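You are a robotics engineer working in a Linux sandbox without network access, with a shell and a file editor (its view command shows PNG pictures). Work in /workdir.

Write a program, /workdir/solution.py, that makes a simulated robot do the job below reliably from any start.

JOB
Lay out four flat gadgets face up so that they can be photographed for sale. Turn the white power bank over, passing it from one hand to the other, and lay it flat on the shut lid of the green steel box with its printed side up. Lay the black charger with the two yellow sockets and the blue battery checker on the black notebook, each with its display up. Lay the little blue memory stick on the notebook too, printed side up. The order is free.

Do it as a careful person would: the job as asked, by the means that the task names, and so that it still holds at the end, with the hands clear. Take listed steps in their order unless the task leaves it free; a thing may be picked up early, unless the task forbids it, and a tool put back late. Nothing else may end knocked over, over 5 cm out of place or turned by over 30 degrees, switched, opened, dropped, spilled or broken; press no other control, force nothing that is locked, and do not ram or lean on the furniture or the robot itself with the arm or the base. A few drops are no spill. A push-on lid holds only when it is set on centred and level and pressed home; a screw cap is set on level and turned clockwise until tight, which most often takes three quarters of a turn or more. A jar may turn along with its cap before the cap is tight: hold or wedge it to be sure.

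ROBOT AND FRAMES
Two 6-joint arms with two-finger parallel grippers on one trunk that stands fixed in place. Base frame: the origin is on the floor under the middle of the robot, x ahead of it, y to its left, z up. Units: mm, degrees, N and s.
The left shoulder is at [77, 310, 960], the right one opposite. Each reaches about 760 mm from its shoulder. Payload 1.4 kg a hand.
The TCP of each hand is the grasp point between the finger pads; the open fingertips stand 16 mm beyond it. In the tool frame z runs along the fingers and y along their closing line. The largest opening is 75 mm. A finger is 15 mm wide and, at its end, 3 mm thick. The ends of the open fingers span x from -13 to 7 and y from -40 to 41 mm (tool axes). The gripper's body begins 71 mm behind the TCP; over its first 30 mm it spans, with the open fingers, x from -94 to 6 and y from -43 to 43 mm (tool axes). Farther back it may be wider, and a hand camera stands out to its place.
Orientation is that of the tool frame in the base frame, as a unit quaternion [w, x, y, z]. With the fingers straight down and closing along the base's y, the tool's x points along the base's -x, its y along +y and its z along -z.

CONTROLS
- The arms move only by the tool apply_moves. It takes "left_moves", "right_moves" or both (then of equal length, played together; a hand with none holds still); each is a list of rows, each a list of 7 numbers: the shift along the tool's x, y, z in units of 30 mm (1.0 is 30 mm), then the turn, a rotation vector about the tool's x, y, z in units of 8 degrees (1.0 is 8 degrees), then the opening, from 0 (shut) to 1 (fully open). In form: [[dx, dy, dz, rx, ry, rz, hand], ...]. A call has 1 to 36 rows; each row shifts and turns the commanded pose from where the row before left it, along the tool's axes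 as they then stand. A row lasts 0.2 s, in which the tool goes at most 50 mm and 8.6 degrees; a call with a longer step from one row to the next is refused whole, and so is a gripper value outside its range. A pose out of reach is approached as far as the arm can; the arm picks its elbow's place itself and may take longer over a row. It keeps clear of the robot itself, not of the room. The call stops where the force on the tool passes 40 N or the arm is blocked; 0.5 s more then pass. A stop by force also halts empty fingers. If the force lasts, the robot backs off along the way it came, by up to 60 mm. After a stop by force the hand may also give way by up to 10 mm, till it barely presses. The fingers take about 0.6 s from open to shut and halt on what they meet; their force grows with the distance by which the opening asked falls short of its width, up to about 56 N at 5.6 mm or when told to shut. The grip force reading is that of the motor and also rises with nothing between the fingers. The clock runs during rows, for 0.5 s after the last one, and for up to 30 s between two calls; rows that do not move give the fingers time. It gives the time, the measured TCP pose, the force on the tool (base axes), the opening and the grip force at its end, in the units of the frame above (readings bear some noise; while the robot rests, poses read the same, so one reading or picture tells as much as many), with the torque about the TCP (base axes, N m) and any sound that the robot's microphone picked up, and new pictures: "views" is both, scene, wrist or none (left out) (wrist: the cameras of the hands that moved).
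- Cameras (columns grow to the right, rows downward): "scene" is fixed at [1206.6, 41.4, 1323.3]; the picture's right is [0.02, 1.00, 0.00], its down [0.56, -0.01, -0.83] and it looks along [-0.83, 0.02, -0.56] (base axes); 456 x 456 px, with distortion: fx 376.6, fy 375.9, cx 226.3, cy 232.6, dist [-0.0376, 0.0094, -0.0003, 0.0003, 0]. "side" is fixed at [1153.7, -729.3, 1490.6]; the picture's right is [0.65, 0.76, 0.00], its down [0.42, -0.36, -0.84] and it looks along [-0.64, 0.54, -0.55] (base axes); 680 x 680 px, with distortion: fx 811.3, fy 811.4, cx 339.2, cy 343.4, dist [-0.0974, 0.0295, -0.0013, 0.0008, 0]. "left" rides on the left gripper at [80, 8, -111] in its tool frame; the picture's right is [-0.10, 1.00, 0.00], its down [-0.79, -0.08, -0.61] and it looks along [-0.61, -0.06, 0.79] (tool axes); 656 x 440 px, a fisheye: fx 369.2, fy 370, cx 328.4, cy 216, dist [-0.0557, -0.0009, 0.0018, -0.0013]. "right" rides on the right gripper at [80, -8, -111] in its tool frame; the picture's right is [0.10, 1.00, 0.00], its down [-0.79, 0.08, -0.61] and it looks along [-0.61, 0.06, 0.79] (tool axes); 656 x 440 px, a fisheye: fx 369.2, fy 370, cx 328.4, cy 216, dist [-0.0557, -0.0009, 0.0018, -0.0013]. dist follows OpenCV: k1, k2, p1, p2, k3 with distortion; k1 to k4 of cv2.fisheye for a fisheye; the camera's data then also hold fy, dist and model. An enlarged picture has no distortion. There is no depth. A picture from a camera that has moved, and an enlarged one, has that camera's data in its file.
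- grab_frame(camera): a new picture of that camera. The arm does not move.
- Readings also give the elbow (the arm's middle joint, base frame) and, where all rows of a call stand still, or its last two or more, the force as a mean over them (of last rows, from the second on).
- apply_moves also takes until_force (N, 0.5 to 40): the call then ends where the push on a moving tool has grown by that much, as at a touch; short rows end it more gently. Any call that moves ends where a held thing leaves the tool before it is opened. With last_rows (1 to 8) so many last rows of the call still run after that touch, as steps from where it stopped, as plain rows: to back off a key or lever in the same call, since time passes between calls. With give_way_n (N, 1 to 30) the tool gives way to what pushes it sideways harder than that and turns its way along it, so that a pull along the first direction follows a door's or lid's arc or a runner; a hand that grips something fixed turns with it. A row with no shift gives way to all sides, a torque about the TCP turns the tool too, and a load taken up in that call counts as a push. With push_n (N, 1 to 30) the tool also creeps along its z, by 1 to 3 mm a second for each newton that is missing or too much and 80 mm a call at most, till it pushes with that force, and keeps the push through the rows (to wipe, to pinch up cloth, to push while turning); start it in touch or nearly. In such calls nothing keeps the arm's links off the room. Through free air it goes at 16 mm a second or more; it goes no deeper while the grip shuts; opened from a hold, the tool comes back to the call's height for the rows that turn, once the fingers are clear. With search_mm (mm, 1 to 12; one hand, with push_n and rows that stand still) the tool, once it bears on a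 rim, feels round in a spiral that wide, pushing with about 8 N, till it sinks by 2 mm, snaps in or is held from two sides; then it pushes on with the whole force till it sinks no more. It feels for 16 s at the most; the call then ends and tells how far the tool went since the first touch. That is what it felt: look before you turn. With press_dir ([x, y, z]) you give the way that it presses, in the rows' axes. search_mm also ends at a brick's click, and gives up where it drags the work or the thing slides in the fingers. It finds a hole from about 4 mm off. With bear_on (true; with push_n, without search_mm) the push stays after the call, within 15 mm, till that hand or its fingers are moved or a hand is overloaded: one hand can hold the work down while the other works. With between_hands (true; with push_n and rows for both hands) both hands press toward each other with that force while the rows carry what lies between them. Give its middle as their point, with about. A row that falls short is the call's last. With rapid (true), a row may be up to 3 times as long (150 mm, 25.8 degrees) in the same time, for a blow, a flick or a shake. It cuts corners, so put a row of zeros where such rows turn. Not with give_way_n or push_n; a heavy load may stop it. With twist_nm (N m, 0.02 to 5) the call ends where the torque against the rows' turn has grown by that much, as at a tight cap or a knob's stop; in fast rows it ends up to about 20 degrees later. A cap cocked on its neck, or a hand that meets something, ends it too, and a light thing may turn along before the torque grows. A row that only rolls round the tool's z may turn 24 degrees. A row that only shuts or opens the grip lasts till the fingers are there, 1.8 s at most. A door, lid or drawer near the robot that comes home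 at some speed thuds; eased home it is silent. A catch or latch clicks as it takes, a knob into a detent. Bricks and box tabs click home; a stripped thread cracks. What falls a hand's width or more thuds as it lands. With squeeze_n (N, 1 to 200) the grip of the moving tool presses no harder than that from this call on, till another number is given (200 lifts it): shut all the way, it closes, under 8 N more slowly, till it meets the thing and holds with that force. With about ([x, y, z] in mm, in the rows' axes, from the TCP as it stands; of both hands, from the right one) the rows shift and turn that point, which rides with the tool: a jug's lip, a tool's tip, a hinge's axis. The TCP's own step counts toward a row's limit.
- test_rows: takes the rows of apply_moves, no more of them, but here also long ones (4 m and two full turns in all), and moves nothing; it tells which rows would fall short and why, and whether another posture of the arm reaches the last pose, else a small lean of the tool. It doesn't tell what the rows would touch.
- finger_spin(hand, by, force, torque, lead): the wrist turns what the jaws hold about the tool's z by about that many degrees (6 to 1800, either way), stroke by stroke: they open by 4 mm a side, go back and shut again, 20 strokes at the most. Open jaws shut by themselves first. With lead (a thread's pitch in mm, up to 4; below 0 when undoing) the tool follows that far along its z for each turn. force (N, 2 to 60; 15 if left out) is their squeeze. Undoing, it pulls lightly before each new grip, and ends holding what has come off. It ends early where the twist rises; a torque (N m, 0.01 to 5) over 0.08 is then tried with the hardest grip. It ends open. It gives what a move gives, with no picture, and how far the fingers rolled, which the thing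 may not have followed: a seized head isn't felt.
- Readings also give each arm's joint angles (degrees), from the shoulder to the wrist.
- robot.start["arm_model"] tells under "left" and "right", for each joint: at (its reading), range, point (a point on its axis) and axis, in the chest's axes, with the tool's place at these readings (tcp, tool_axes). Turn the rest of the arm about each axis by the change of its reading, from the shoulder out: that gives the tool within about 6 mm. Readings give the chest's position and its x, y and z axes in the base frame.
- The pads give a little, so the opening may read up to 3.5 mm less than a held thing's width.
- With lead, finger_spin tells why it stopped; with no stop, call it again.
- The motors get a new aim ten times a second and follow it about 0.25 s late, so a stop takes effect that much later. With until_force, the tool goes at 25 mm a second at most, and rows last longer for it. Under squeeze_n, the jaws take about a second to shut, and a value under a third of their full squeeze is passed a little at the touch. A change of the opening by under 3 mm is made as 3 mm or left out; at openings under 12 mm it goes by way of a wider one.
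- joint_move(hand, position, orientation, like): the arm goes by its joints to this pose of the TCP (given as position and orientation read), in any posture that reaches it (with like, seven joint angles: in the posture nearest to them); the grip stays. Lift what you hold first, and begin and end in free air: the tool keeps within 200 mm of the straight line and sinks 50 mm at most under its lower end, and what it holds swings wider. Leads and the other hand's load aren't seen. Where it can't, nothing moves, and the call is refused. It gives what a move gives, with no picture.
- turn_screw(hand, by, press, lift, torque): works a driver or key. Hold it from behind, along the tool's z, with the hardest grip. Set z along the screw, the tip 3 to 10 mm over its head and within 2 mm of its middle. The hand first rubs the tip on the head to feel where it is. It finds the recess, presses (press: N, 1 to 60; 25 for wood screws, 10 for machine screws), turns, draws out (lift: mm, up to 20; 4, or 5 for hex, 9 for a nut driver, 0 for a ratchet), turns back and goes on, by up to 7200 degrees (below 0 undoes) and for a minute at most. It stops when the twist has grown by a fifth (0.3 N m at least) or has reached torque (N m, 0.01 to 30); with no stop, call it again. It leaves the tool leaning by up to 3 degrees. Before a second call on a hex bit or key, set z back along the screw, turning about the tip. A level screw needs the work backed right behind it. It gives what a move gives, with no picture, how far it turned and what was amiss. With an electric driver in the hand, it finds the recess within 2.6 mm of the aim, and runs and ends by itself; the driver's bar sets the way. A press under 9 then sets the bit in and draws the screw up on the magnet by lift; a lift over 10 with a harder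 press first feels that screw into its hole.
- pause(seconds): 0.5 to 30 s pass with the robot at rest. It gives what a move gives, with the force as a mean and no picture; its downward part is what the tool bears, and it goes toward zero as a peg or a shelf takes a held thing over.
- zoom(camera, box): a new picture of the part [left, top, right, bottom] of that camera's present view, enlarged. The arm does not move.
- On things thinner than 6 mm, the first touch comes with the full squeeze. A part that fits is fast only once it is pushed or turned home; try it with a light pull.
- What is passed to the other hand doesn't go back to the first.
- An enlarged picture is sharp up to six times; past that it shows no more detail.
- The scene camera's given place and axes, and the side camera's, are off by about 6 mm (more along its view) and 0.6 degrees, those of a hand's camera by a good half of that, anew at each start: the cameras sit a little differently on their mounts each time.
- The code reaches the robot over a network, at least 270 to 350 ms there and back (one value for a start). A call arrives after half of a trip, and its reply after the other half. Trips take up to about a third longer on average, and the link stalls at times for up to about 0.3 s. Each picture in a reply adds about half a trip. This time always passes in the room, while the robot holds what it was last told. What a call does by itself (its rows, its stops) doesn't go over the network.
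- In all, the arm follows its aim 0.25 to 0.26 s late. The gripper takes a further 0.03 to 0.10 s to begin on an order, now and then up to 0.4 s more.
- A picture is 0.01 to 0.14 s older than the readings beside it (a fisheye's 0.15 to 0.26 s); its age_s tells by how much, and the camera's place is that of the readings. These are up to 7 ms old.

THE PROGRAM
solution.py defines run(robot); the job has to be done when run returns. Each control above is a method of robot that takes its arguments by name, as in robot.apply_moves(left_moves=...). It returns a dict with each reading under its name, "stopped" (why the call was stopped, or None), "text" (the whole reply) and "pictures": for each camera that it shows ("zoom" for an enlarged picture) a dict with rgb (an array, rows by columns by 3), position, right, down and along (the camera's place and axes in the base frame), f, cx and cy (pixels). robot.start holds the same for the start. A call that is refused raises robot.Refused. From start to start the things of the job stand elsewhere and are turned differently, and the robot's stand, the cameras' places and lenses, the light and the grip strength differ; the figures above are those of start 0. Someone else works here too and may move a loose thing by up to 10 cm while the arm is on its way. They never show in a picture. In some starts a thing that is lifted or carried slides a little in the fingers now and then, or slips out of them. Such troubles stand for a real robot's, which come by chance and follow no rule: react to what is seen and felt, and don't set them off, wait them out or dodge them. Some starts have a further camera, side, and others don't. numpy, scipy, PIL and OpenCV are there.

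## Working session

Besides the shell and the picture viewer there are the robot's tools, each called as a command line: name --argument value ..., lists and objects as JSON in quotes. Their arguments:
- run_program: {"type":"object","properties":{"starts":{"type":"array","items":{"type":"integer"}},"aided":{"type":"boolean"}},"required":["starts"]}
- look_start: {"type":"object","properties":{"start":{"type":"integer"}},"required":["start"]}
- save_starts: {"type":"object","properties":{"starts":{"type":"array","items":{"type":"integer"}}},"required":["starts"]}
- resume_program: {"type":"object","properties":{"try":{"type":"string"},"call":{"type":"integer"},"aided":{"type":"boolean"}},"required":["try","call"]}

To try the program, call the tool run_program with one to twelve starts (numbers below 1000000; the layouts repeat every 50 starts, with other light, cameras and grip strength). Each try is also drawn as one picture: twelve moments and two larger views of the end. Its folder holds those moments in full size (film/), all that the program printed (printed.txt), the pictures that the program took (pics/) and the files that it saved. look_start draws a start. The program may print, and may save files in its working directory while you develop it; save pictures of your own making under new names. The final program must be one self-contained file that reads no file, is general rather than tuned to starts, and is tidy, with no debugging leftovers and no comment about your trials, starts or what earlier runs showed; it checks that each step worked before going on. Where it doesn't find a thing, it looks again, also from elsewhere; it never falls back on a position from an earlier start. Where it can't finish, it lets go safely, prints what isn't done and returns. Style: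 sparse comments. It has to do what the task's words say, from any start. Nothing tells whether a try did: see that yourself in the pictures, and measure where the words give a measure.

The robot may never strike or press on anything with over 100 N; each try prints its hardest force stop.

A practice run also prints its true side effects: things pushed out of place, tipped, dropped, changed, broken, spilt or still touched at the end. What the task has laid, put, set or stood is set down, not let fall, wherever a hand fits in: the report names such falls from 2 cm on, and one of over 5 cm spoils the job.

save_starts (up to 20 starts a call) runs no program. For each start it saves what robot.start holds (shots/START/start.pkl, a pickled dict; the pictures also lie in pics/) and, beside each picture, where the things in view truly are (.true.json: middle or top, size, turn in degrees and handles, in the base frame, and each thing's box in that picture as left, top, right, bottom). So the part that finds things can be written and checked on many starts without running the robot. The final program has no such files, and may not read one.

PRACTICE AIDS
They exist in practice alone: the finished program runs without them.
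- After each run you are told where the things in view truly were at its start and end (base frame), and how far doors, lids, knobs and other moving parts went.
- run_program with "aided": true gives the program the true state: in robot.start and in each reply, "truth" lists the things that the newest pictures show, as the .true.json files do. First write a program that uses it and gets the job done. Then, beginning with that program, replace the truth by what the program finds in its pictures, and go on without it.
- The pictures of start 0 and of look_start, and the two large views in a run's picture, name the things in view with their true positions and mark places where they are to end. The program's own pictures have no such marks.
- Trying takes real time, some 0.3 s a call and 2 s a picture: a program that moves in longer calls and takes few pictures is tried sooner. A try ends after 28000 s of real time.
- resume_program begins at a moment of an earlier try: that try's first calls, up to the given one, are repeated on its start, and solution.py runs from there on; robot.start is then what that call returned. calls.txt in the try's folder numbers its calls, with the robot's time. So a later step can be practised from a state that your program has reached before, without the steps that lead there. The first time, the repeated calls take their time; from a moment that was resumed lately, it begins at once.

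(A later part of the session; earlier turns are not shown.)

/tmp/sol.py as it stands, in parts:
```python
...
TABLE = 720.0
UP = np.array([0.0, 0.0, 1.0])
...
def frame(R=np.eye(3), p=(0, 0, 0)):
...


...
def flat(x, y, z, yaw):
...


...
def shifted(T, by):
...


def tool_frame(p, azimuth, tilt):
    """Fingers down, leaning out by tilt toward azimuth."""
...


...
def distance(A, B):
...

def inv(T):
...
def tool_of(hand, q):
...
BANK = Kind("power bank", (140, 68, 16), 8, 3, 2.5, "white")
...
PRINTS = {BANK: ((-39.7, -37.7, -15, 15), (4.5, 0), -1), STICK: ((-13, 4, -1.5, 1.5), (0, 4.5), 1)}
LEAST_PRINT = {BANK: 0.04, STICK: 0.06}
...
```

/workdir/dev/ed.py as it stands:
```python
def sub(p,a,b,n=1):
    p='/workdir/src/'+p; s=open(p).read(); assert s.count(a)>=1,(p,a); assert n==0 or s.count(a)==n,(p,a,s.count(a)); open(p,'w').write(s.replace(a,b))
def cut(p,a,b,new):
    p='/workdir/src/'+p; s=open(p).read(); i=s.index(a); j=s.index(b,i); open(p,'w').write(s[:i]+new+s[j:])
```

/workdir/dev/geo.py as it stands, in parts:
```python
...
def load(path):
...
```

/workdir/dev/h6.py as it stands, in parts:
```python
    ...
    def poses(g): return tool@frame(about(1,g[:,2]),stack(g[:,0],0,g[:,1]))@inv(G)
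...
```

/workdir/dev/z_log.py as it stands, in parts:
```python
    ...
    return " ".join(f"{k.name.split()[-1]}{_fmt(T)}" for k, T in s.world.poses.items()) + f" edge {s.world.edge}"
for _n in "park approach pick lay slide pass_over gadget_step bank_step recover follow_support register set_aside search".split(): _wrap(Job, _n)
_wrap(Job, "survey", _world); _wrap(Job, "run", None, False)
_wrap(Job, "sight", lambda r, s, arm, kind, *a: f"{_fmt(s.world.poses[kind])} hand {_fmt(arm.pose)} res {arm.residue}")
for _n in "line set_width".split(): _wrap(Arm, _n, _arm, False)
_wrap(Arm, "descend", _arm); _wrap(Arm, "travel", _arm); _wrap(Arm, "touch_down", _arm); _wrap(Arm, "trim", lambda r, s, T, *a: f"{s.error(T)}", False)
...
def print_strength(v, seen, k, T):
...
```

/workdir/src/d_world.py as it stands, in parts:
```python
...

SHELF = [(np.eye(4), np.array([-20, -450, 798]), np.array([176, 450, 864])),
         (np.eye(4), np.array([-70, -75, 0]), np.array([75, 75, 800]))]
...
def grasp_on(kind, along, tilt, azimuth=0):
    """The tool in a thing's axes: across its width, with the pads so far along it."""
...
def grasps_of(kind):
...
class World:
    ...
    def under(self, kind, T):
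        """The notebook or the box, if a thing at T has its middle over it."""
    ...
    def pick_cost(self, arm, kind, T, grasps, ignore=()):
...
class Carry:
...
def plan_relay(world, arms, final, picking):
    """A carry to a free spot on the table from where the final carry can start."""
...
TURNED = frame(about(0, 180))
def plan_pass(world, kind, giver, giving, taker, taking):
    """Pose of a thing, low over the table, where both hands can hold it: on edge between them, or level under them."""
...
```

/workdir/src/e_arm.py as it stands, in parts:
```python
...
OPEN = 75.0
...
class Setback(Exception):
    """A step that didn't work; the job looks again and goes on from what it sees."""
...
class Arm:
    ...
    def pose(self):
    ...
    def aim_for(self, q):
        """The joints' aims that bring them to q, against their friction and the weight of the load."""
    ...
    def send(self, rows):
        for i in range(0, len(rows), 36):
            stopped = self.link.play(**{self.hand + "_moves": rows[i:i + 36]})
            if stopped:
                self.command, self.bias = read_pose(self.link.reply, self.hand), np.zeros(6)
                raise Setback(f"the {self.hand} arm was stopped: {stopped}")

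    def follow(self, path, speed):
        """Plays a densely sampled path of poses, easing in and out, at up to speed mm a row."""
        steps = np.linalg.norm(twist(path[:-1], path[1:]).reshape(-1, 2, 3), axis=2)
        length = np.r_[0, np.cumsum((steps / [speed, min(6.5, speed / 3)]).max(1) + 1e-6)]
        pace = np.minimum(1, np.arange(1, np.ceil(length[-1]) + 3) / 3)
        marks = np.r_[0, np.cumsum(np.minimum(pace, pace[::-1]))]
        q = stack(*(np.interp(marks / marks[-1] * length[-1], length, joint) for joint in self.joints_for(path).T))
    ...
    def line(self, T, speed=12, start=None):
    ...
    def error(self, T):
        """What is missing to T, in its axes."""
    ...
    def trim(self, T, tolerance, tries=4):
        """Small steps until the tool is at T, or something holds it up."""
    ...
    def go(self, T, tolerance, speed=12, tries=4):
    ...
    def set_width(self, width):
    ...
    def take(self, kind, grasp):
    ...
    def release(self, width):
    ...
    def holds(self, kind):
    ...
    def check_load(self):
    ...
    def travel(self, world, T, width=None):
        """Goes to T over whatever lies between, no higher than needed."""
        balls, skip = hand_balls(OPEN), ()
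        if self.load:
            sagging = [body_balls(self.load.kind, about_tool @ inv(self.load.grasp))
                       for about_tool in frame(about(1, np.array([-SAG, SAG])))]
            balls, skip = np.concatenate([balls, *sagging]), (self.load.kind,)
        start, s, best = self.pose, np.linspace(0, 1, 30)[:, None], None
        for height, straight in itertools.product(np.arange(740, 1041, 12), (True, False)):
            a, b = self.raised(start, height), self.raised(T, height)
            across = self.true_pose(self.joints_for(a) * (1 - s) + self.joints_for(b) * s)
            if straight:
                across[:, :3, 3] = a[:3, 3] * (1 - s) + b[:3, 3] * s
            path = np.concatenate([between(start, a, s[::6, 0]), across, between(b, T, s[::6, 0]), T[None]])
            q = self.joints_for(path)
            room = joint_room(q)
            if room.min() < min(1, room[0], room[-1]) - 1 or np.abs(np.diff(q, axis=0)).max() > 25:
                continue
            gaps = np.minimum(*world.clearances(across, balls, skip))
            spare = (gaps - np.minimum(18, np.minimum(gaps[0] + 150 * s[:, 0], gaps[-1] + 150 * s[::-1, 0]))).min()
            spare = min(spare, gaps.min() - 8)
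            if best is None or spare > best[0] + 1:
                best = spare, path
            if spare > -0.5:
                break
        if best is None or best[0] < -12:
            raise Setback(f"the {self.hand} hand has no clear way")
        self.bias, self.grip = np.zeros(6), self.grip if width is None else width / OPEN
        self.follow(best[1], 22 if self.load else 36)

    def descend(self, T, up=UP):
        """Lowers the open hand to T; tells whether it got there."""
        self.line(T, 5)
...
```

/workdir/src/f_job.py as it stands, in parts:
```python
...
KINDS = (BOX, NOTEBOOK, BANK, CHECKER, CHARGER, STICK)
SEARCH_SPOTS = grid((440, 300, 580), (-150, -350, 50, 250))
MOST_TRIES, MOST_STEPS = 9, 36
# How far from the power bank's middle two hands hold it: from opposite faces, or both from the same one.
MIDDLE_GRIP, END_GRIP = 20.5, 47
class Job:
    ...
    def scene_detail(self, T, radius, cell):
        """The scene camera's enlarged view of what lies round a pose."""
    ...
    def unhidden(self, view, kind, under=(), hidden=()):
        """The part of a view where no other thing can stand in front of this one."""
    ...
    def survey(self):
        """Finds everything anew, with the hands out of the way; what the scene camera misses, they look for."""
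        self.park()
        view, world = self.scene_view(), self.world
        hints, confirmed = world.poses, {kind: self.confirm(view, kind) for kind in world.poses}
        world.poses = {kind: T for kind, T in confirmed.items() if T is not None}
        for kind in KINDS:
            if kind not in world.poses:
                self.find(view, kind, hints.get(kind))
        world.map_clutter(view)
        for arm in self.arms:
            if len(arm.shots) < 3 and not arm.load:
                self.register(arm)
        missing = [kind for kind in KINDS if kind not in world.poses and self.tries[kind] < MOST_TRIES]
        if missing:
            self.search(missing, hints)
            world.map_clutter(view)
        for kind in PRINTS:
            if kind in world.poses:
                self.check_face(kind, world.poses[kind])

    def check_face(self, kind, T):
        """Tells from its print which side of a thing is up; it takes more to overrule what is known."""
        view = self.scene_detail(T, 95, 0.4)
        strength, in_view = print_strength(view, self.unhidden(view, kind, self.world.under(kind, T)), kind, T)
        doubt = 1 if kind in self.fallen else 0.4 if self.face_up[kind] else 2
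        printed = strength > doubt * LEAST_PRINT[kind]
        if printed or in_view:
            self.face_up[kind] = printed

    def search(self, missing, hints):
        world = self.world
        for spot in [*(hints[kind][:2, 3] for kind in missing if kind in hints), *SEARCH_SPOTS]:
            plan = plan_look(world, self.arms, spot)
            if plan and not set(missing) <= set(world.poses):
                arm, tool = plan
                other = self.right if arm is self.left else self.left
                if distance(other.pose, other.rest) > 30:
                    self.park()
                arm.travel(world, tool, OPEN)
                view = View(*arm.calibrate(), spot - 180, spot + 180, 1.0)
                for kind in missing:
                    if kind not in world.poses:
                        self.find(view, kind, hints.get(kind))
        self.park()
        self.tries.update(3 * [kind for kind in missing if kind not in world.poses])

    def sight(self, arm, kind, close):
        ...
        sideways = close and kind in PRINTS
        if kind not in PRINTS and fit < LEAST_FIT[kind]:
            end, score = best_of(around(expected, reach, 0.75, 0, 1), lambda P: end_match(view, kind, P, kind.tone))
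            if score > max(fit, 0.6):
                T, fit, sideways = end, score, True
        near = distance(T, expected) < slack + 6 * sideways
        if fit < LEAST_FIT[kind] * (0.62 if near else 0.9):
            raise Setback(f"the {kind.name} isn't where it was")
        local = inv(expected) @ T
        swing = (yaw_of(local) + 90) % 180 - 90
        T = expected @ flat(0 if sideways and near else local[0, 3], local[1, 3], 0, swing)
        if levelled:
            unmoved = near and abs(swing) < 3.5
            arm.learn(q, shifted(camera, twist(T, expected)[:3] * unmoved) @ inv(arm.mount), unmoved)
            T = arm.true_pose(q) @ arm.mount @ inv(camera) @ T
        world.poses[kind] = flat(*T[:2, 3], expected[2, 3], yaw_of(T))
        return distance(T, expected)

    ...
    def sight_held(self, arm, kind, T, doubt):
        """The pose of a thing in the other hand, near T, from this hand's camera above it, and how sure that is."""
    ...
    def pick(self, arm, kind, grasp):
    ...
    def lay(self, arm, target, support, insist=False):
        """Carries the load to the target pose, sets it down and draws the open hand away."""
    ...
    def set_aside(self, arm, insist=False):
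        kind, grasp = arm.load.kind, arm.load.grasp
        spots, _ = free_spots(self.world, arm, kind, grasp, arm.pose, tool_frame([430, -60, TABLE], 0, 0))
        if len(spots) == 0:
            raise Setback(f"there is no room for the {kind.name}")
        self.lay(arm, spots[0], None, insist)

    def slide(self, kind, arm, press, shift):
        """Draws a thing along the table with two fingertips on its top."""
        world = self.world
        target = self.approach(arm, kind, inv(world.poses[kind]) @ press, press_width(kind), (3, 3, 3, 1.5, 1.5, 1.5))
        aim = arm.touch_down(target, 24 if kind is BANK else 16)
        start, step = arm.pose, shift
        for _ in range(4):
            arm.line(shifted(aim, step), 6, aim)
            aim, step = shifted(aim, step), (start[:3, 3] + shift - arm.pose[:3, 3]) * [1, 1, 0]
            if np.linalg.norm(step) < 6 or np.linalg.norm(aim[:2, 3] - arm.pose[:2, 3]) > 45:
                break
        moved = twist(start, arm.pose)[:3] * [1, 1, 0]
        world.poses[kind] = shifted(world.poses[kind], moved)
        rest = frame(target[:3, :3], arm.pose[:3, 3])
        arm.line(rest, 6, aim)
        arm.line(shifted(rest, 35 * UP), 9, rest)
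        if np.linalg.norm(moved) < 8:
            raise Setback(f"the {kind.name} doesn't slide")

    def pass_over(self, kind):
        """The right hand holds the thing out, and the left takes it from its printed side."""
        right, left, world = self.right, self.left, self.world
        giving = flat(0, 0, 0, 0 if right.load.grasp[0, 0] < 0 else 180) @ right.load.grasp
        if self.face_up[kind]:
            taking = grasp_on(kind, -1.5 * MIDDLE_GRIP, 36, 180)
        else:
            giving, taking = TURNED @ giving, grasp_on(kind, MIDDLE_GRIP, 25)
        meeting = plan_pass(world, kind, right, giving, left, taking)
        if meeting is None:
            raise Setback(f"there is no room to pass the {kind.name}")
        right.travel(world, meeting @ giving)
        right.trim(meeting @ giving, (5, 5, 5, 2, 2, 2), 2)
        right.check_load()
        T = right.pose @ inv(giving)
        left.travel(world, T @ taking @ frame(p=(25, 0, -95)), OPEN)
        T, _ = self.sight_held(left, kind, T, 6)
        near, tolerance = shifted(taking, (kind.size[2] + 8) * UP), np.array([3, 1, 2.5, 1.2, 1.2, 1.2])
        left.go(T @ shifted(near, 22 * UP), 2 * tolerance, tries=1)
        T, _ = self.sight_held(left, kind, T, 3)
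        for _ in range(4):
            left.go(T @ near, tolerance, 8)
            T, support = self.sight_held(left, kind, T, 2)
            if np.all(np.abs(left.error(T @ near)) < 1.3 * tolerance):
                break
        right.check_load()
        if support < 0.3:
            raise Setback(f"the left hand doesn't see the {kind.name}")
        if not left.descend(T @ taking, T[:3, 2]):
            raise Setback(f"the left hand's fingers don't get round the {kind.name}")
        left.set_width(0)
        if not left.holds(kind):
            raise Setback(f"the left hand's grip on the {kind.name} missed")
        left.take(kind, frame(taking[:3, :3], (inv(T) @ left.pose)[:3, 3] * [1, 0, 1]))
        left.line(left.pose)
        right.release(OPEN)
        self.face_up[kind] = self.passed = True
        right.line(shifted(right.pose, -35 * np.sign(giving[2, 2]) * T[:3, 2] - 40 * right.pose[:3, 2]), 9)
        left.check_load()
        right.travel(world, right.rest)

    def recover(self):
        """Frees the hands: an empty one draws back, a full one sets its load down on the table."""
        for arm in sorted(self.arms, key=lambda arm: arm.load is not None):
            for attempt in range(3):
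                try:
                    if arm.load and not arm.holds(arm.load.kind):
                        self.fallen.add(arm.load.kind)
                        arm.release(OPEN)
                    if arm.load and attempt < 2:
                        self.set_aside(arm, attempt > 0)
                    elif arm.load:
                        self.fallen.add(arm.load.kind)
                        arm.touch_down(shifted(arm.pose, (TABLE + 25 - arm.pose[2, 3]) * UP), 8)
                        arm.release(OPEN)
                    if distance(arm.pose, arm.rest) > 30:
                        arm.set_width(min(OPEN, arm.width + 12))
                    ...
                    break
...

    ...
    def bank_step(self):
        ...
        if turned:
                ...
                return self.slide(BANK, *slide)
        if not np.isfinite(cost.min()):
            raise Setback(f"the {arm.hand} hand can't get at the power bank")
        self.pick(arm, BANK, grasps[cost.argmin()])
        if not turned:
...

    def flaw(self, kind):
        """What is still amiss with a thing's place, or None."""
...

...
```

```bash
cd /workdir/dev && python3 - <<'EOF'
from ed import *
sub('d_world.py','np.array([176, 450, 864])','np.array([174, 450, 864])')
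sub('e_arm.py','''                raise Setback(f"the {self.hand} arm was stopped: {stopped}")
''','''                raise Setback(f"the {self.hand} arm was stopped: {stopped}")
            if "out of reach" in self.link.reply["text"]:
                self.reckon_command()

    def reckon_command(self):
        """A row that falls short leaves the command about where the arm has got to."""
        self.command = tool_of(self.hand, self.aim_for(self.joints))
''')
sub('e_arm.py','''        self.follow(best[1], 22 if self.load else 36)
''','''        self.follow(best[1], 22 if self.load else 36)
        if distance(self.pose, T) > 14:
            self.reckon_command()
''')
sub('f_job.py','MOST_TRIES, MOST_STEPS = 9, 36','MOST_TRIES, MOST_STEPS = 12, 44')
sub('f_job.py','''        start, step = arm.pose, shift
        for _ in range(4):
''','''        start = arm.pose
        step = shift = shift * (1 + 7 / np.linalg.norm(shift))   # the thing trails the fingers a little
        for _ in range(4):
''')
# print check from the hand
cut('f_job.py','''        for kind in PRINTS:
            if kind in world.poses:
                self.check_face''','''    def search(''','''        for kind in PRINTS:
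            if kind in world.poses:
                self.check_face(self.scene_detail(world.poses[kind], 95, 0.4), kind, world.poses[kind], LEAST_PRINT[kind])

    def check_face(self, view, kind, T, least):
        """Tells from its print which side of a thing is up; it takes more to overrule what is known."""
        strength, in_view = print_strength(view, self.unhidden(view, kind, self.world.under(kind, T)), kind, T)
        doubt = 1 if kind in self.fallen else 0.4 if self.face_up[kind] else 2
        printed = strength > doubt * least
        if printed or in_view:
            self.face_up[kind] = printed

''')
sub('f_job.py','''        local = inv(expected) @ T
        swing =''','''        if kind is BANK and not close:
            face_up = self.face_up[kind]
            self.check_face(view, kind, T, 0.55 * LEAST_PRINT[kind])
            if self.face_up[kind] != face_up:
                raise Setback(f"the {kind.name} lies the other way up")
        local = inv(expected) @ T
        swing =''')
sub('f_job.py','''        if not np.isfinite(cost.min()):
            raise Setback(f"the {arm.hand} hand can't get at the power bank")
''','''        if not np.isfinite(cost.min()):
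            return self.bring_in_reach(arm, BANK, grasps[own.argmin()])
''')
sub('f_job.py','''    def flaw(self, kind):''','''    def bring_in_reach(self, arm, kind, grasp):
        world, (grasps, _) = self.world, grasps_of(kind)
        picking = np.array([world.pick_cost(either, kind, world.poses[kind], grasps) for either in self.arms])
        plan = plan_relay(world, self.arms, Carry(0, kind, arm, grasp, MIDDLE), picking)
        if plan is None:
            raise Setback(f"the {arm.hand} hand can't get at the {kind.name}")
        self.pick(plan.arm, kind, plan.grasp)
        self.lay(plan.arm, plan.target, None)

    def flaw(self, kind):''')
sub('f_job.py','arm.pose, tool_frame([430, -60, TABLE], 0, 0))','arm.pose, MIDDLE)')
sub('f_job.py','''SEARCH_SPOTS =''','''MIDDLE = frame(p=(430, -60, TABLE))
SEARCH_SPOTS =''')
cut('f_job.py','''    def pass_over(self, kind):''','''    def recover(self):''','''    def pass_over(self, kind):
        """The right hand holds the thing out, and the left takes it from its printed side."""
        right, left, world = self.right, self.left, self.world
        giving = flat(0, 0, 0, 0 if right.load.grasp[0, 0] < 0 else 180) @ right.load.grasp
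        if self.face_up[kind]:
            taking = grasp_on(kind, -1.5 * MIDDLE_GRIP, 36, 180)
        else:
            giving, taking = TURNED @ giving, grasp_on(kind, MIDDLE_GRIP, 25)
        meeting = plan_pass(world, kind, right, giving, left, taking)
        if meeting is None:
            raise Setback(f"there is no room to pass the {kind.name}")
        right.travel(world, meeting @ giving)
        right.trim(meeting @ giving, (5, 5, 5, 2, 2, 2), 2)
        right.check_load()
        T = right.pose @ inv(giving)
        left.travel(world, T @ taking @ frame(p=(25, 0, -95)), OPEN)
        T, _ = self.sight_held(left, kind, T, 6)
        T = self.take_over(kind, T, taking)
        right.release(OPEN)
        self.face_up[kind] = self.passed = True
        right.line(shifted(right.pose, -35 * np.sign(giving[2, 2]) * T[:3, 2] - 40 * right.pose[:3, 2]), 9)
        left.check_load()
        right.travel(world, right.rest)

    def take_over(self, kind, T, taking):
        """Shuts the left hand, by sight, on the thing that the right holds near T; gives its pose."""
        right, left = self.right, self.left
        near, tolerance = shifted(taking, (kind.size[2] + 8) * UP), np.array([3, 1, 2.5, 1.2, 1.2, 1.2])
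        for _ in range(3):
            left.bias = np.zeros(6)
            left.go(T @ shifted(near, 22 * UP), 2 * tolerance, tries=1)
            T, _ = self.sight_held(left, kind, T, 3)
            for _ in range(4):
                left.go(T @ near, tolerance, 8)
                T, support = self.sight_held(left, kind, T, 2)
                if np.all(np.abs(left.error(T @ near)) < 1.3 * tolerance):
                    break
            right.check_load()
            if support < 0.3:
                raise Setback(f"the left hand doesn't see the {kind.name}")
            held = inv(right.pose) @ T
            left.descend(T @ taking, T[:3, 2])
            if (inv(right.pose @ held) @ left.pose)[2, 3] - taking[2, 3] < 4:
                left.set_width(0)
                if left.holds(kind):
                    T = right.pose @ held
                    left.take(kind, frame(taking[:3, :3], (inv(T) @ left.pose)[:3, 3] * [1, 0, 1]))
                    left.line(left.pose)
                    return T
                left.set_width(OPEN)
        raise Setback(f"the left hand's fingers don't get round the {kind.name}")

''')
EOF
python3 - <<'EOF'
p='/workdir/dev/z_log.py'; s=open(p).read()
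s=s.replace('set_aside search".split()','set_aside search take_over bring_in_reach".split()').replace('for _n in "line set_width".split()','for _n in "line set_width reckon_command".split()')
open(p,'w').write(s)
EOF
./mk.sh; grep -n "def watch_load" -B3 -A8 ../src/e_arm.py | head -5
```

```text
1876 solution.py
212-        if not self.holds(self.load.kind):
213-            raise Setback(f"the {self.load.kind.name} slipped out")
214-
215:    def watch_load(self, picture):
216-        """Corrects the grasp from a picture of the load; gives how far that has slid."""
```

run_program --starts '[156,160,165,169,170,171,172,173,174,175,176,177]'

```text
start 156: the program ran to its end; ended at 281 s after 177 calls; force stops 0; side effects: none; picture: runs/022_start156/film.png
truly, at the start (base frame, mm): power bank middle [429.0, 92.0, 728.0], turned 87.0 degrees; battery box lid middle [419.0, 248.0, 792.0], turned to -0.0 degrees (shut 0.0, open 105.0); black dual charger middle [367.0, -241.0, 736.0], turned -58.0 degrees; notebook middle [576.0, -83.0, 726.0], turned -7.0 degrees; blue battery checker middle [345.0, -81.0, 729.0], turned 19.0 degrees; usb stick middle [478.0, -392.0, 724.0], turned -24.0 degrees; dual charger start key middle [382.0, -276.0, 753.0], slid to -0.0 (shut 0.0, open 2.0); dual charger store key middle [374.0, -281.0, 753.0], slid to -0.0 (shut 0.0, open 2.0); dual charger current roller middle [399.0, -266.0, 751.0], turned to -0.0 degrees (shut 0.0, open 360.0); dual charger left socket middle [334.0, -244.0, 734.0], slid to -0.0 (shut 0.0, open 0.0); dual charger right socket middle [349.0, -268.0, 734.0], slid to -0.0 (shut 0.0, open 0.0); dual charger power inlet middle [402.0, -242.0, 734.0], slid to -0.0 (shut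 0.0, open 0.0); battery checker socket middle [353.0, -104.0, 729.0], slid to -0.0 (shut 0.0, open 0.0); mug middle [585.0, 510.0, 767.0], turned 30.0 degrees; water bottle middle [585.0, 630.0, 826.0], turned -90.0 degrees; steel parts dish middle [605.0, -285.0, 741.0], turned -90.0 degrees
truly, at the end (base frame, mm): power bank middle [415.0, 251.0, 801.0], turned -90.0 degrees; battery box lid middle [419.0, 248.0, 792.0], turned to -0.0 degrees (shut 0.0, open 105.0); black dual charger middle [584.0, -116.0, 749.0], turned 84.0 degrees; notebook middle [576.0, -83.0, 726.0], turned -7.0 degrees; blue battery checker middle [573.0, -19.0, 742.0], turned -6.0 degrees; usb stick middle [524.0, -121.0, 737.0], turned 82.0 degrees; battery box catch middle [420.0, 167.0, 799.0], turned to 0.0 degrees (shut 0.0, open 90.0); green steel battery box middle [420.0, 244.0, 757.0], turned 0.0 degrees; kitchen scale middle [380.0, -550.0, 729.0], turned -90.0 degrees; kitchen scale tare button middle [294.0, -605.0, 739.0], slid to -0.0 (shut 0.0, open 2.0); blue flight battery middle [601.0, 278.0, 733.0], turned 3.0 degrees; sponge middle [585.0, 400.0, 736.0]; dual charger power inlet middle [557.0, -94.0, 747.0], slid to -0.0 (shut 0.0, open 0.0); green flight battery middle [601.0, 212.0, 733.0], turned -2.0 degrees; steel parts dish middle [605.0, -285.0, 741.0], turned -90.0 degrees
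truly, parts that move: battery box lid turns from 0 (shut) to 105 (open) degrees: -0 at the start, -0 to -0 on the way, -0 at the end; dual charger start key slides from 0 (shut) to 2 (open) mm: -0 at the start, -0 to -0 on the way, -0 at the end; dual charger store key slides from 0 (shut) to 2 (open) mm: -0 at the start, -0 to -0 on the way, -0 at the end; dual charger current roller turns from 0 (shut) to 360 (open) degrees: -0 at the start, -0 to -0 on the way, -0 at the end; dual charger left socket slides from 0 (shut) to 0 (open) mm: -0 at the start, -0 to -0 on the way, -0 at the end; dual charger right socket slides from 0 (shut) to 0 (open) mm: -0 at the start, -0 to 0.3 on the way, -0 at the end; dual charger power inlet slides from 0 (shut) to 0 (open) mm: -0 at the start, -0 to -0 on the way, -0 at the end; battery checker socket slides from 0 (shut) to 0 (open) mm: -0 at the start, -0 to 0.3 on the way, -0 at the end
Setback: the charger slid in the fingers
Done: all four things lie in their places.
calls 177 t 276

start 160: the program ran to its end; ended at 251 s after 154 calls; force stops 0; side effects: none; picture: runs/022_start160/film.png
truly, at the start (base frame, mm): power bank middle [379.0, 142.0, 728.0], turned 87.0 degrees; battery box lid middle [369.0, 298.0, 792.0], turned to -0.0 degrees (shut 0.0, open 105.0); black dual charger middle [251.0, -269.0, 736.0], turned 171.0 degrees; notebook middle [485.0, -13.0, 726.0], turned -96.0 degrees; blue battery checker middle [249.0, -127.0, 729.0], turned -90.0 degrees; usb stick middle [378.0, -289.0, 724.0], turned 4.0 degrees; battery box catch middle [370.0, 217.0, 799.0], turned to 0.0 degrees (shut 0.0, open 90.0); dual charger left socket middle [270.0, -242.0, 734.0], slid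 to -0.0 (shut 0.0, open 0.0); dual charger right socket middle [242.0, -238.0, 734.0], slid to -0.0 (shut 0.0, open 0.0); green steel battery box middle [370.0, 294.0, 757.0], turned 0.0 degrees; dual charger store key middle [216.0, -248.0, 753.0], slid to -0.0 (shut 0.0, open 2.0); battery checker socket middle [224.0, -127.0, 729.0], slid to -0.0 (shut 0.0, open 0.0); dual charger start key middle [214.0, -258.0, 753.0], slid to -0.0 (shut 0.0, open 2.0); dual charger current roller middle [211.0, -277.0, 751.0], turned to -0.0 degrees (shut 0.0, open 360.0); purple flight battery middle [551.0, 132.0, 733.0], turned -4.0 degrees; orange flight battery middle [551.0, 198.0, 733.0], turned 1.0 degrees
truly, at the end (base frame, mm): power bank middle [365.0, 307.0, 801.0], turned -90.0 degrees; battery box lid middle [369.0, 298.0, 792.0], turned to -0.0 degrees (shut 0.0, open 105.0); black dual charger middle [543.0, -31.0, 749.0], turned 83.0 degrees; notebook middle [485.0, -13.0, 726.0], turned -96.0 degrees; blue battery checker middle [438.0, -44.0, 742.0], turned 174.0 degrees; usb stick middle [435.0, 14.0, 737.0], turned -6.0 degrees; battery box catch middle [370.0, 217.0, 799.0], turned to 0.0 degrees (shut 0.0, open 90.0); green steel battery box middle [370.0, 294.0, 757.0], turned 0.0 degrees; kitchen scale middle [330.0, -500.0, 729.0], turned -90.0 degrees; kitchen scale tare button middle [244.0, -555.0, 739.0], slid to -0.0 (shut 0.0, open 2.0); blue flight battery middle [551.0, 328.0, 733.0], turned 3.0 degrees; green flight battery middle [551.0, 262.0, 733.0], turned -2.0 degrees; orange flight battery middle [551.0, 198.0, 733.0], turned 1.0 degrees; steel parts dish middle [555.0, -235.0, 741.0], turned -90.0 degrees; sponge middle [535.0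, 450.0, 736.0]; battery checker socket middle [441.0, -20.0, 742.0], slid to -0.0 (shut 0.0, open 0.0)
truly, parts that move: battery box lid turns from 0 (shut) to 105 (open) degrees: -0 at the start, -0 to -0 on the way, -0 at the end; battery box catch turns from 0 (shut) to 90 (open) degrees: 0 at the start, 0 to 0 on the way, 0 at the end; dual charger left socket slides from 0 (shut) to 0 (open) mm: -0 at the start, -0 to 0.3 on the way, -0 at the end; dual charger right socket slides from 0 (shut) to 0 (open) mm: -0 at the start, -0 to -0 on the way, -0 at the end; dual charger store key slides from 0 (shut) to 2 (open) mm: -0 at the start, -0 to -0 on the way, -0 at the end; battery checker socket slides from 0 (shut) to 0 (open) mm: -0 at the start, -0 to 0.3 on the way, -0 at the end; dual charger start key slides from 0 (shut) to 2 (open) mm: -0 at the start, -0 to -0 on the way, -0 at the end; dual charger current roller turns from 0 (shut) to 360 (open) degrees: -0 at the start, -0 to -0 on the way, -0 at the end
Done: all four things lie in their places.
calls 154 t 246

start 165: the program ran to its end; ended at 254 s after 153 calls; force stops 0; side effects: none; picture: runs/022_start165/film.png
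truly, at the start (base frame, mm): power bank middle [374.0, 153.0, 737.0], turned 84.0 degrees; battery box lid middle [369.0, 298.0, 792.0], turned to -0.0 degrees (shut 0.0, open 105.0); black dual charger middle [242.0, -207.0, 736.0], turned 87.0 degrees; notebook middle [586.0, -55.0, 726.0], turned 92.0 degrees; blue battery checker middle [292.0, 103.0, 729.0], turned 180.0 degrees; usb stick middle [356.0, -195.0, 724.0], turned 7.0 degrees; battery box catch middle [370.0, 217.0, 799.0], turned to 0.0 degrees (shut 0.0, open 90.0); battery checker socket middle [292.0, 127.0, 729.0], slid to -0.0 (shut 0.0, open 0.0); green steel battery box middle [370.0, 294.0, 757.0], turned 0.0 degrees; dual charger store key middle [259.0, -170.0, 753.0], slid to -0.0 (shut 0.0, open 2.0); dual charger start key middle [249.0, -169.0, 753.0], slid to -0.0 (shut 0.0, open 2.0); purple flight battery middle [551.0, 132.0, 733.0], turned -4.0 degrees; orange flight battery middle [551.0, 198.0, 733.0], turned 1.0 degrees; dual charger current roller middle [230.0, -168.0, 751.0], turned to -0.0 degrees (shut 0.0, open 360.0); dual charger right socket middle [272.0, -195.0, 734.0], slid to -0.0 (shut 0.0, open 0.0); green flight battery middle [551.0, 262.0, 733.0], turned -2.0 degrees
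truly, at the end (base frame, mm): power bank middle [366.0, 305.0, 801.0], turned -90.0 degrees; battery box lid middle [369.0, 298.0, 792.0], turned to -0.0 degrees (shut 0.0, open 105.0); black dual charger middle [618.0, -74.0, 749.0], turned 2.0 degrees; notebook middle [586.0, -55.0, 726.0], turned 92.0 degrees; blue battery checker middle [520.0, -73.0, 742.0], turned 90.0 degrees; usb stick middle [526.0, -5.0, 737.0], turned 2.0 degrees; battery box catch middle [370.0, 217.0, 799.0], turned to 0.0 degrees (shut 0.0, open 90.0); green steel battery box middle [370.0, 294.0, 757.0], turned 0.0 degrees; kitchen scale middle [330.0, -500.0, 729.0], turned -90.0 degrees; kitchen scale tare button middle [244.0, -555.0, 739.0], slid to -0.0 (shut 0.0, open 2.0); blue flight battery middle [551.0, 328.0, 733.0], turned 3.0 degrees; green flight battery middle [551.0, 262.0, 733.0], turned -2.0 degrees; orange flight battery middle [551.0, 198.0, 733.0], turned 1.0 degrees; steel parts dish middle [555.0, -235.0, 741.0], turned -90.0 degrees; sponge middle [535.0, 450.0, 736.0]; hex key middle [550.0, -380.0, 722.0], turned 0.0 degrees
truly, parts that move: battery box lid turns from 0 (shut) to 105 (open) degrees: -0 at the start, -0 to -0 on the way, -0 at the end; battery box catch turns from 0 (shut) to 90 (open) degrees: 0 at the start, 0 to 0 on the way, 0 at the end; battery checker socket slides from 0 (shut) to 0 (open) mm: -0 at the start, -0 to -0 on the way, -0 at the end; dual charger store key slides from 0 (shut) to 2 (open) mm: -0 at the start, -0 to -0 on the way, -0 at the end; dual charger start key slides from 0 (shut) to 2 (open) mm: -0 at the start, -0 to -0 on the way, -0 at the end; dual charger current roller turns from 0 (shut) to 360 (open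) degrees: -0 at the start, -0 to -0 on the way, -0 at the end; dual charger right socket slides from 0 (shut) to 0 (open) mm: -0 at the start, -0 to 0.3 on the way, -0 at the end; dual charger left socket slides from 0 (shut) to 0 (open) mm: -0 at the start, -0 to 0.3 on the way, -0 at the end
Done: all four things lie in their places.
calls 153 t 249

start 169: the program ran to its end; ended at 242 s after 143 calls; force stops 0; side effects: none; picture: runs/022_start169/film.png
truly, at the start (base frame, mm): power bank middle [379.0, 42.0, 728.0], turned 87.0 degrees; battery box lid middle [369.0, 198.0, 792.0], turned to -0.0 degrees (shut 0.0, open 105.0); black dual charger middle [317.0, -238.0, 736.0], turned -77.0 degrees; notebook middle [479.0, -143.0, 726.0], turned 89.0 degrees; blue battery checker middle [308.0, -80.0, 729.0], turned -108.0 degrees; usb stick middle [356.0, -343.0, 724.0], turned -144.0 degrees; battery box catch middle [370.0, 117.0, 799.0], turned to 0.0 degrees (shut 0.0, open 90.0); dual charger start key middle [320.0, -276.0, 753.0], slid to -0.0 (shut 0.0, open 2.0); dual charger current roller middle [339.0, -272.0, 751.0], turned to -0.0 degrees (shut 0.0, open 360.0); dual charger store key middle [311.0, -279.0, 753.0], slid to -0.0 (shut 0.0, open 2.0); green steel battery box middle [370.0, 194.0, 757.0], turned 0.0 degrees; dual charger power inlet middle [350.0, -250.0, 734.0], slid to -0.0 (shut 0.0, open 0.0); battery checker socket middle [285.0, -72.0, 729.0], slid to -0.0 (shut 0.0, open 0.0); orange flight battery middle [551.0, 98.0, 733.0], turned 1.0 degrees; purple flight battery middle [551.0, 32.0, 733.0], turned -4.0 degrees; green flight battery middle [551.0, 162.0, 733.0], turned -2.0 degrees
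truly, at the end (base frame, mm): power bank middle [370.0, 207.0, 801.0], turned -90.0 degrees; battery box lid middle [369.0, 198.0, 792.0], turned to -0.0 degrees (shut 0.0, open 105.0); black dual charger middle [533.0, -142.0, 749.0], turned -91.0 degrees; notebook middle [479.0, -143.0, 726.0], turned 89.0 degrees; blue battery checker middle [434.0, -163.0, 742.0], turned 179.0 degrees; usb stick middle [448.0, -99.0, 737.0], turned 179.0 degrees; battery box catch middle [370.0, 117.0, 799.0], turned to 0.0 degrees (shut 0.0, open 90.0); green steel battery box middle [370.0, 194.0, 757.0], turned 0.0 degrees; battery checker socket middle [435.0, -139.0, 742.0], slid to -0.0 (shut 0.0, open 0.0); dual charger store key middle [518.0, -180.0, 766.0], slid to -0.0 (shut 0.0, open 2.0); dual charger start key middle [527.0, -180.0, 766.0], slid to -0.0 (shut 0.0, open 2.0); dual charger right socket middle [503.0, -155.0, 747.0], slid to -0.0 (shut 0.0, open 0.0); sponge middle [535.0, 350.0, 736.0]; dual charger left socket middle [504.0, -127.0, 747.0], slid to -0.0 (shut 0.0, open 0.0); mug middle [535.0, 460.0, 767.0], turned 30.0 degrees; dual charger current roller middle [547.0, -180.0, 764.0], turned to -0.0 degrees (shut 0.0, open 360.0)
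truly, parts that move: battery box lid turns from 0 (shut) to 105 (open) degrees: -0 at the start, -0 to -0 on the way, -0 at the end; battery box catch turns from 0 (shut) to 90 (open) degrees: 0 at the start, 0 to 0 on the way, 0 at the end; dual charger start key slides from 0 (shut) to 2 (open) mm: -0 at the start, -0 to -0 on the way, -0 at the end; dual charger current roller turns from 0 (shut) to 360 (open) degrees: -0 at the start, -0 to -0 on the way, -0 at the end; dual charger store key slides from 0 (shut) to 2 (open) mm: -0 at the start, -0 to -0 on the way, -0 at the end; dual charger power inlet slides from 0 (shut) to 0 (open) mm: -0 at the start, -0 to -0 on the way, -0 at the end; battery checker socket slides from 0 (shut) to 0 (open) mm: -0 at the start, -0 to 0.3 on the way, -0 at the end; dual charger right socket slides from 0 (shut) to 0 (open) mm: -0 at the start, -0 to -0 on the way, -0 at the end
Done: all four things lie in their places.
calls 143 t 236

start 170: the program ran to its end; ended at 256 s after 207 calls; force stops 0; side effects: power bank doesn't lie flat; picture: runs/022_start170/film.png
truly, at the start (base frame, mm): power bank middle [431.0, 54.0, 728.0], turned 107.0 degrees; battery box lid middle [419.0, 198.0, 792.0], turned to -0.0 degrees (shut 0.0, open 105.0); black dual charger middle [307.0, -284.0, 736.0], turned 158.0 degrees; notebook middle [540.0, -170.0, 726.0], turned -90.0 degrees; blue battery checker middle [472.0, -23.0, 729.0], turned -42.0 degrees; usb stick middle [397.0, -401.0, 724.0], turned -116.0 degrees; battery box catch middle [420.0, 117.0, 799.0], turned to 0.0 degrees (shut 0.0, open 90.0); dual charger store key middle [277.0, -256.0, 753.0], slid to -0.0 (shut 0.0, open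 2.0); dual charger start key middle [274.0, -265.0, 753.0], slid to -0.0 (shut 0.0, open 2.0); dual charger left socket middle [331.0, -262.0, 734.0], slid to -0.0 (shut 0.0, open 0.0); dual charger current roller middle [266.0, -283.0, 751.0], turned to -0.0 degrees (shut 0.0, open 360.0); dual charger right socket middle [305.0, -252.0, 734.0], slid to -0.0 (shut 0.0, open 0.0); green steel battery box middle [420.0, 194.0, 757.0], turned 0.0 degrees; battery checker socket middle [455.0, -41.0, 729.0], slid to -0.0 (shut 0.0, open 0.0); purple flight battery middle [601.0, 32.0, 733.0], turned -4.0 degrees; orange flight battery middle [601.0, 98.0, 733.0], turned 1.0 degrees
truly, at the end (base frame, mm): power bank middle [555.0, 99.0, 753.0], turned -4.0 degrees; battery box lid middle [418.0, 199.0, 792.0], turned to -0.0 degrees (shut 0.0, open 105.0); black dual charger middle [581.0, -181.0, 749.0], turned 90.0 degrees; notebook middle [540.0, -170.0, 726.0], turned -90.0 degrees; blue battery checker middle [492.0, -201.0, 742.0], turned 0.0 degrees; usb stick middle [488.0, -131.0, 737.0], turned 180.0 degrees; green steel battery box middle [419.0, 194.0, 757.0], turned 0.0 degrees; battery box catch middle [419.0, 118.0, 799.0], turned to 0.0 degrees (shut 0.0, open 90.0); kitchen scale middle [380.0, -600.0, 729.0], turned -90.0 degrees; dual charger current roller middle [567.0, -143.0, 764.0], turned to -0.0 degrees (shut 0.0, open 360.0); kitchen scale tare button middle [294.0, -655.0, 739.0], slid to -0.0 (shut 0.0, open 2.0); sponge middle [585.0, 350.0, 736.0]; mug middle [585.0, 460.0, 767.0], turned 30.0 degrees; dual charger start key middle [586.0, -143.0, 766.0], slid to -0.0 (shut 0.0, open 2.0); blue flight battery middle [601.0, 228.0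, 733.0], turned 3.0 degrees; steel parts dish middle [605.0, -335.0, 741.0], turned -90.0 degrees
truly, parts that move: battery box lid turns from 0 (shut) to 105 (open) degrees: -0 at the start, -0 to -0 on the way, -0 at the end; battery box catch turns from 0 (shut) to 90 (open) degrees: 0 at the start, 0 to 0 on the way, 0 at the end; dual charger store key slides from 0 (shut) to 2 (open) mm: -0 at the start, -0 to -0 on the way, -0 at the end; dual charger start key slides from 0 (shut) to 2 (open) mm: -0 at the start, -0 to -0 on the way, -0 at the end; dual charger left socket slides from 0 (shut) to 0 (open) mm: -0 at the start, -0 to 0.3 on the way, -0 at the end; dual charger current roller turns from 0 (shut) to 360 (open) degrees: -0 at the start, -0 to -0 on the way, -0 at the end; dual charger right socket slides from 0 (shut) to 0 (open) mm: -0 at the start, -0 to 0.3 on the way, -0 at the end; battery checker socket slides from 0 (shut) to 0 (open) mm: -0 at the start, -0 to 0.3 on the way, -0 at the end
Setback: the right arm was stopped: stopped in row 18 (right hand): the held thing left the tool; the commanded pose is now the measured one
Setback: the right hand can't get at the power bank
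Setback: the right hand can't get at the power bank
Setback: the right hand can't get at the power bank
Setback: the right hand can't get at the power bank
Setback: the right hand can't get at the power bank
Setback: the right hand can't get at the power bank
Setback: the right hand can't get at the power bank
Setback: the right hand can't get at the power bank
Setback: the right hand can't get at the power bank
Setback: the right hand can't get at the power bank
Not done: the power bank doesn't lie on the box
calls 207 t 195

start 171: the program ran to its end; ended at 242 s after 153 calls; force stops 0; side effects: none; picture: runs/022_start171/film.png
truly, at the start (base frame, mm): power bank middle [430.0, 99.0, 728.0], turned 81.0 degrees; battery box lid middle [419.0, 248.0, 792.0], turned to -0.0 degrees (shut 0.0, open 105.0); black dual charger middle [346.0, -120.0, 736.0], turned -11.0 degrees; notebook middle [575.0, -72.0, 726.0], turned -61.0 degrees; blue battery checker middle [345.0, 36.0, 729.0], turned -167.0 degrees; usb stick middle [411.0, -346.0, 724.0], turned -179.0 degrees; dual charger store key middle [380.0, -142.0, 753.0], slid to -0.0 (shut 0.0, open 2.0); dual charger start key middle [382.0, -133.0, 753.0], slid to -0.0 (shut 0.0, open 2.0); dual charger current roller middle [386.0, -114.0, 751.0], turned to -0.0 degrees (shut 0.0, open 360.0); dual charger right socket middle [354.0, -152.0, 734.0], slid to -0.0 (shut 0.0, open 0.0); dual charger left socket middle [326.0, -146.0, 734.0], slid to -0.0 (shut 0.0, open 0.0); dual charger power inlet middle [371.0, -95.0, 734.0], slid to -0.0 (shut 0.0, open 0.0); lid middle [585.0, 630.0, 930.0], turned -90.0 degrees; mug middle [585.0, 510.0, 767.0], turned 30.0 degrees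; water bottle middle [585.0, 630.0, 826.0], turned -90.0 degrees; steel parts dish middle [605.0, -285.0, 741.0], turned -90.0 degrees
truly, at the end (base frame, mm): power bank middle [424.0, 253.0, 801.0], turned -89.0 degrees; battery box lid middle [419.0, 248.0, 792.0], turned to -0.0 degrees (shut 0.0, open 105.0); black dual charger middle [595.0, -42.0, 749.0], turned 29.0 degrees; notebook middle [575.0, -72.0, 726.0], turned -61.0 degrees; blue battery checker middle [510.0, -90.0, 742.0], turned 118.0 degrees; usb stick middle [547.0, -151.0, 737.0], turned -152.0 degrees; battery box catch middle [420.0, 167.0, 799.0], turned to 0.0 degrees (shut 0.0, open 90.0); green steel battery box middle [420.0, 244.0, 757.0], turned 0.0 degrees; kitchen scale middle [380.0, -550.0, 729.0], turned -90.0 degrees; kitchen scale tare button middle [294.0, -605.0, 739.0], slid to -0.0 (shut 0.0, open 2.0); blue flight battery middle [601.0, 278.0, 733.0], turned 3.0 degrees; battery checker socket middle [531.0, -78.0, 742.0], slid to -0.0 (shut 0.0, open 0.0); sponge middle [585.0, 400.0, 736.0]; green flight battery middle [601.0, 212.0, 733.0], turned -2.0 degrees
truly, parts that move: battery box lid turns from 0 (shut) to 105 (open) degrees: -0 at the start, -0 to -0 on the way, -0 at the end; dual charger store key slides from 0 (shut) to 2 (open) mm: -0 at the start, -0 to -0 on the way, -0 at the end; dual charger start key slides from 0 (shut) to 2 (open) mm: -0 at the start, -0 to -0 on the way, -0 at the end; dual charger current roller turns from 0 (shut) to 360 (open) degrees: -0 at the start, -0 to -0 on the way, -0 at the end; dual charger right socket slides from 0 (shut) to 0 (open) mm: -0 at the start, -0 to -0 on the way, -0 at the end; dual charger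 left socket slides from 0 (shut) to 0 (open) mm: -0 at the start, -0 to -0 on the way, -0 at the end; dual charger power inlet slides from 0 (shut) to 0 (open) mm: -0 at the start, -0 to -0 on the way, -0 at the end; battery box catch turns from 0 (shut) to 90 (open) degrees: 0 at the start, 0 to 0 on the way, 0 at the end
Done: all four things lie in their places.
calls 153 t 237

start 172: the program ran to its end; ended at 242 s after 153 calls; force stops 0; side effects: none; picture: runs/022_start172/film.png
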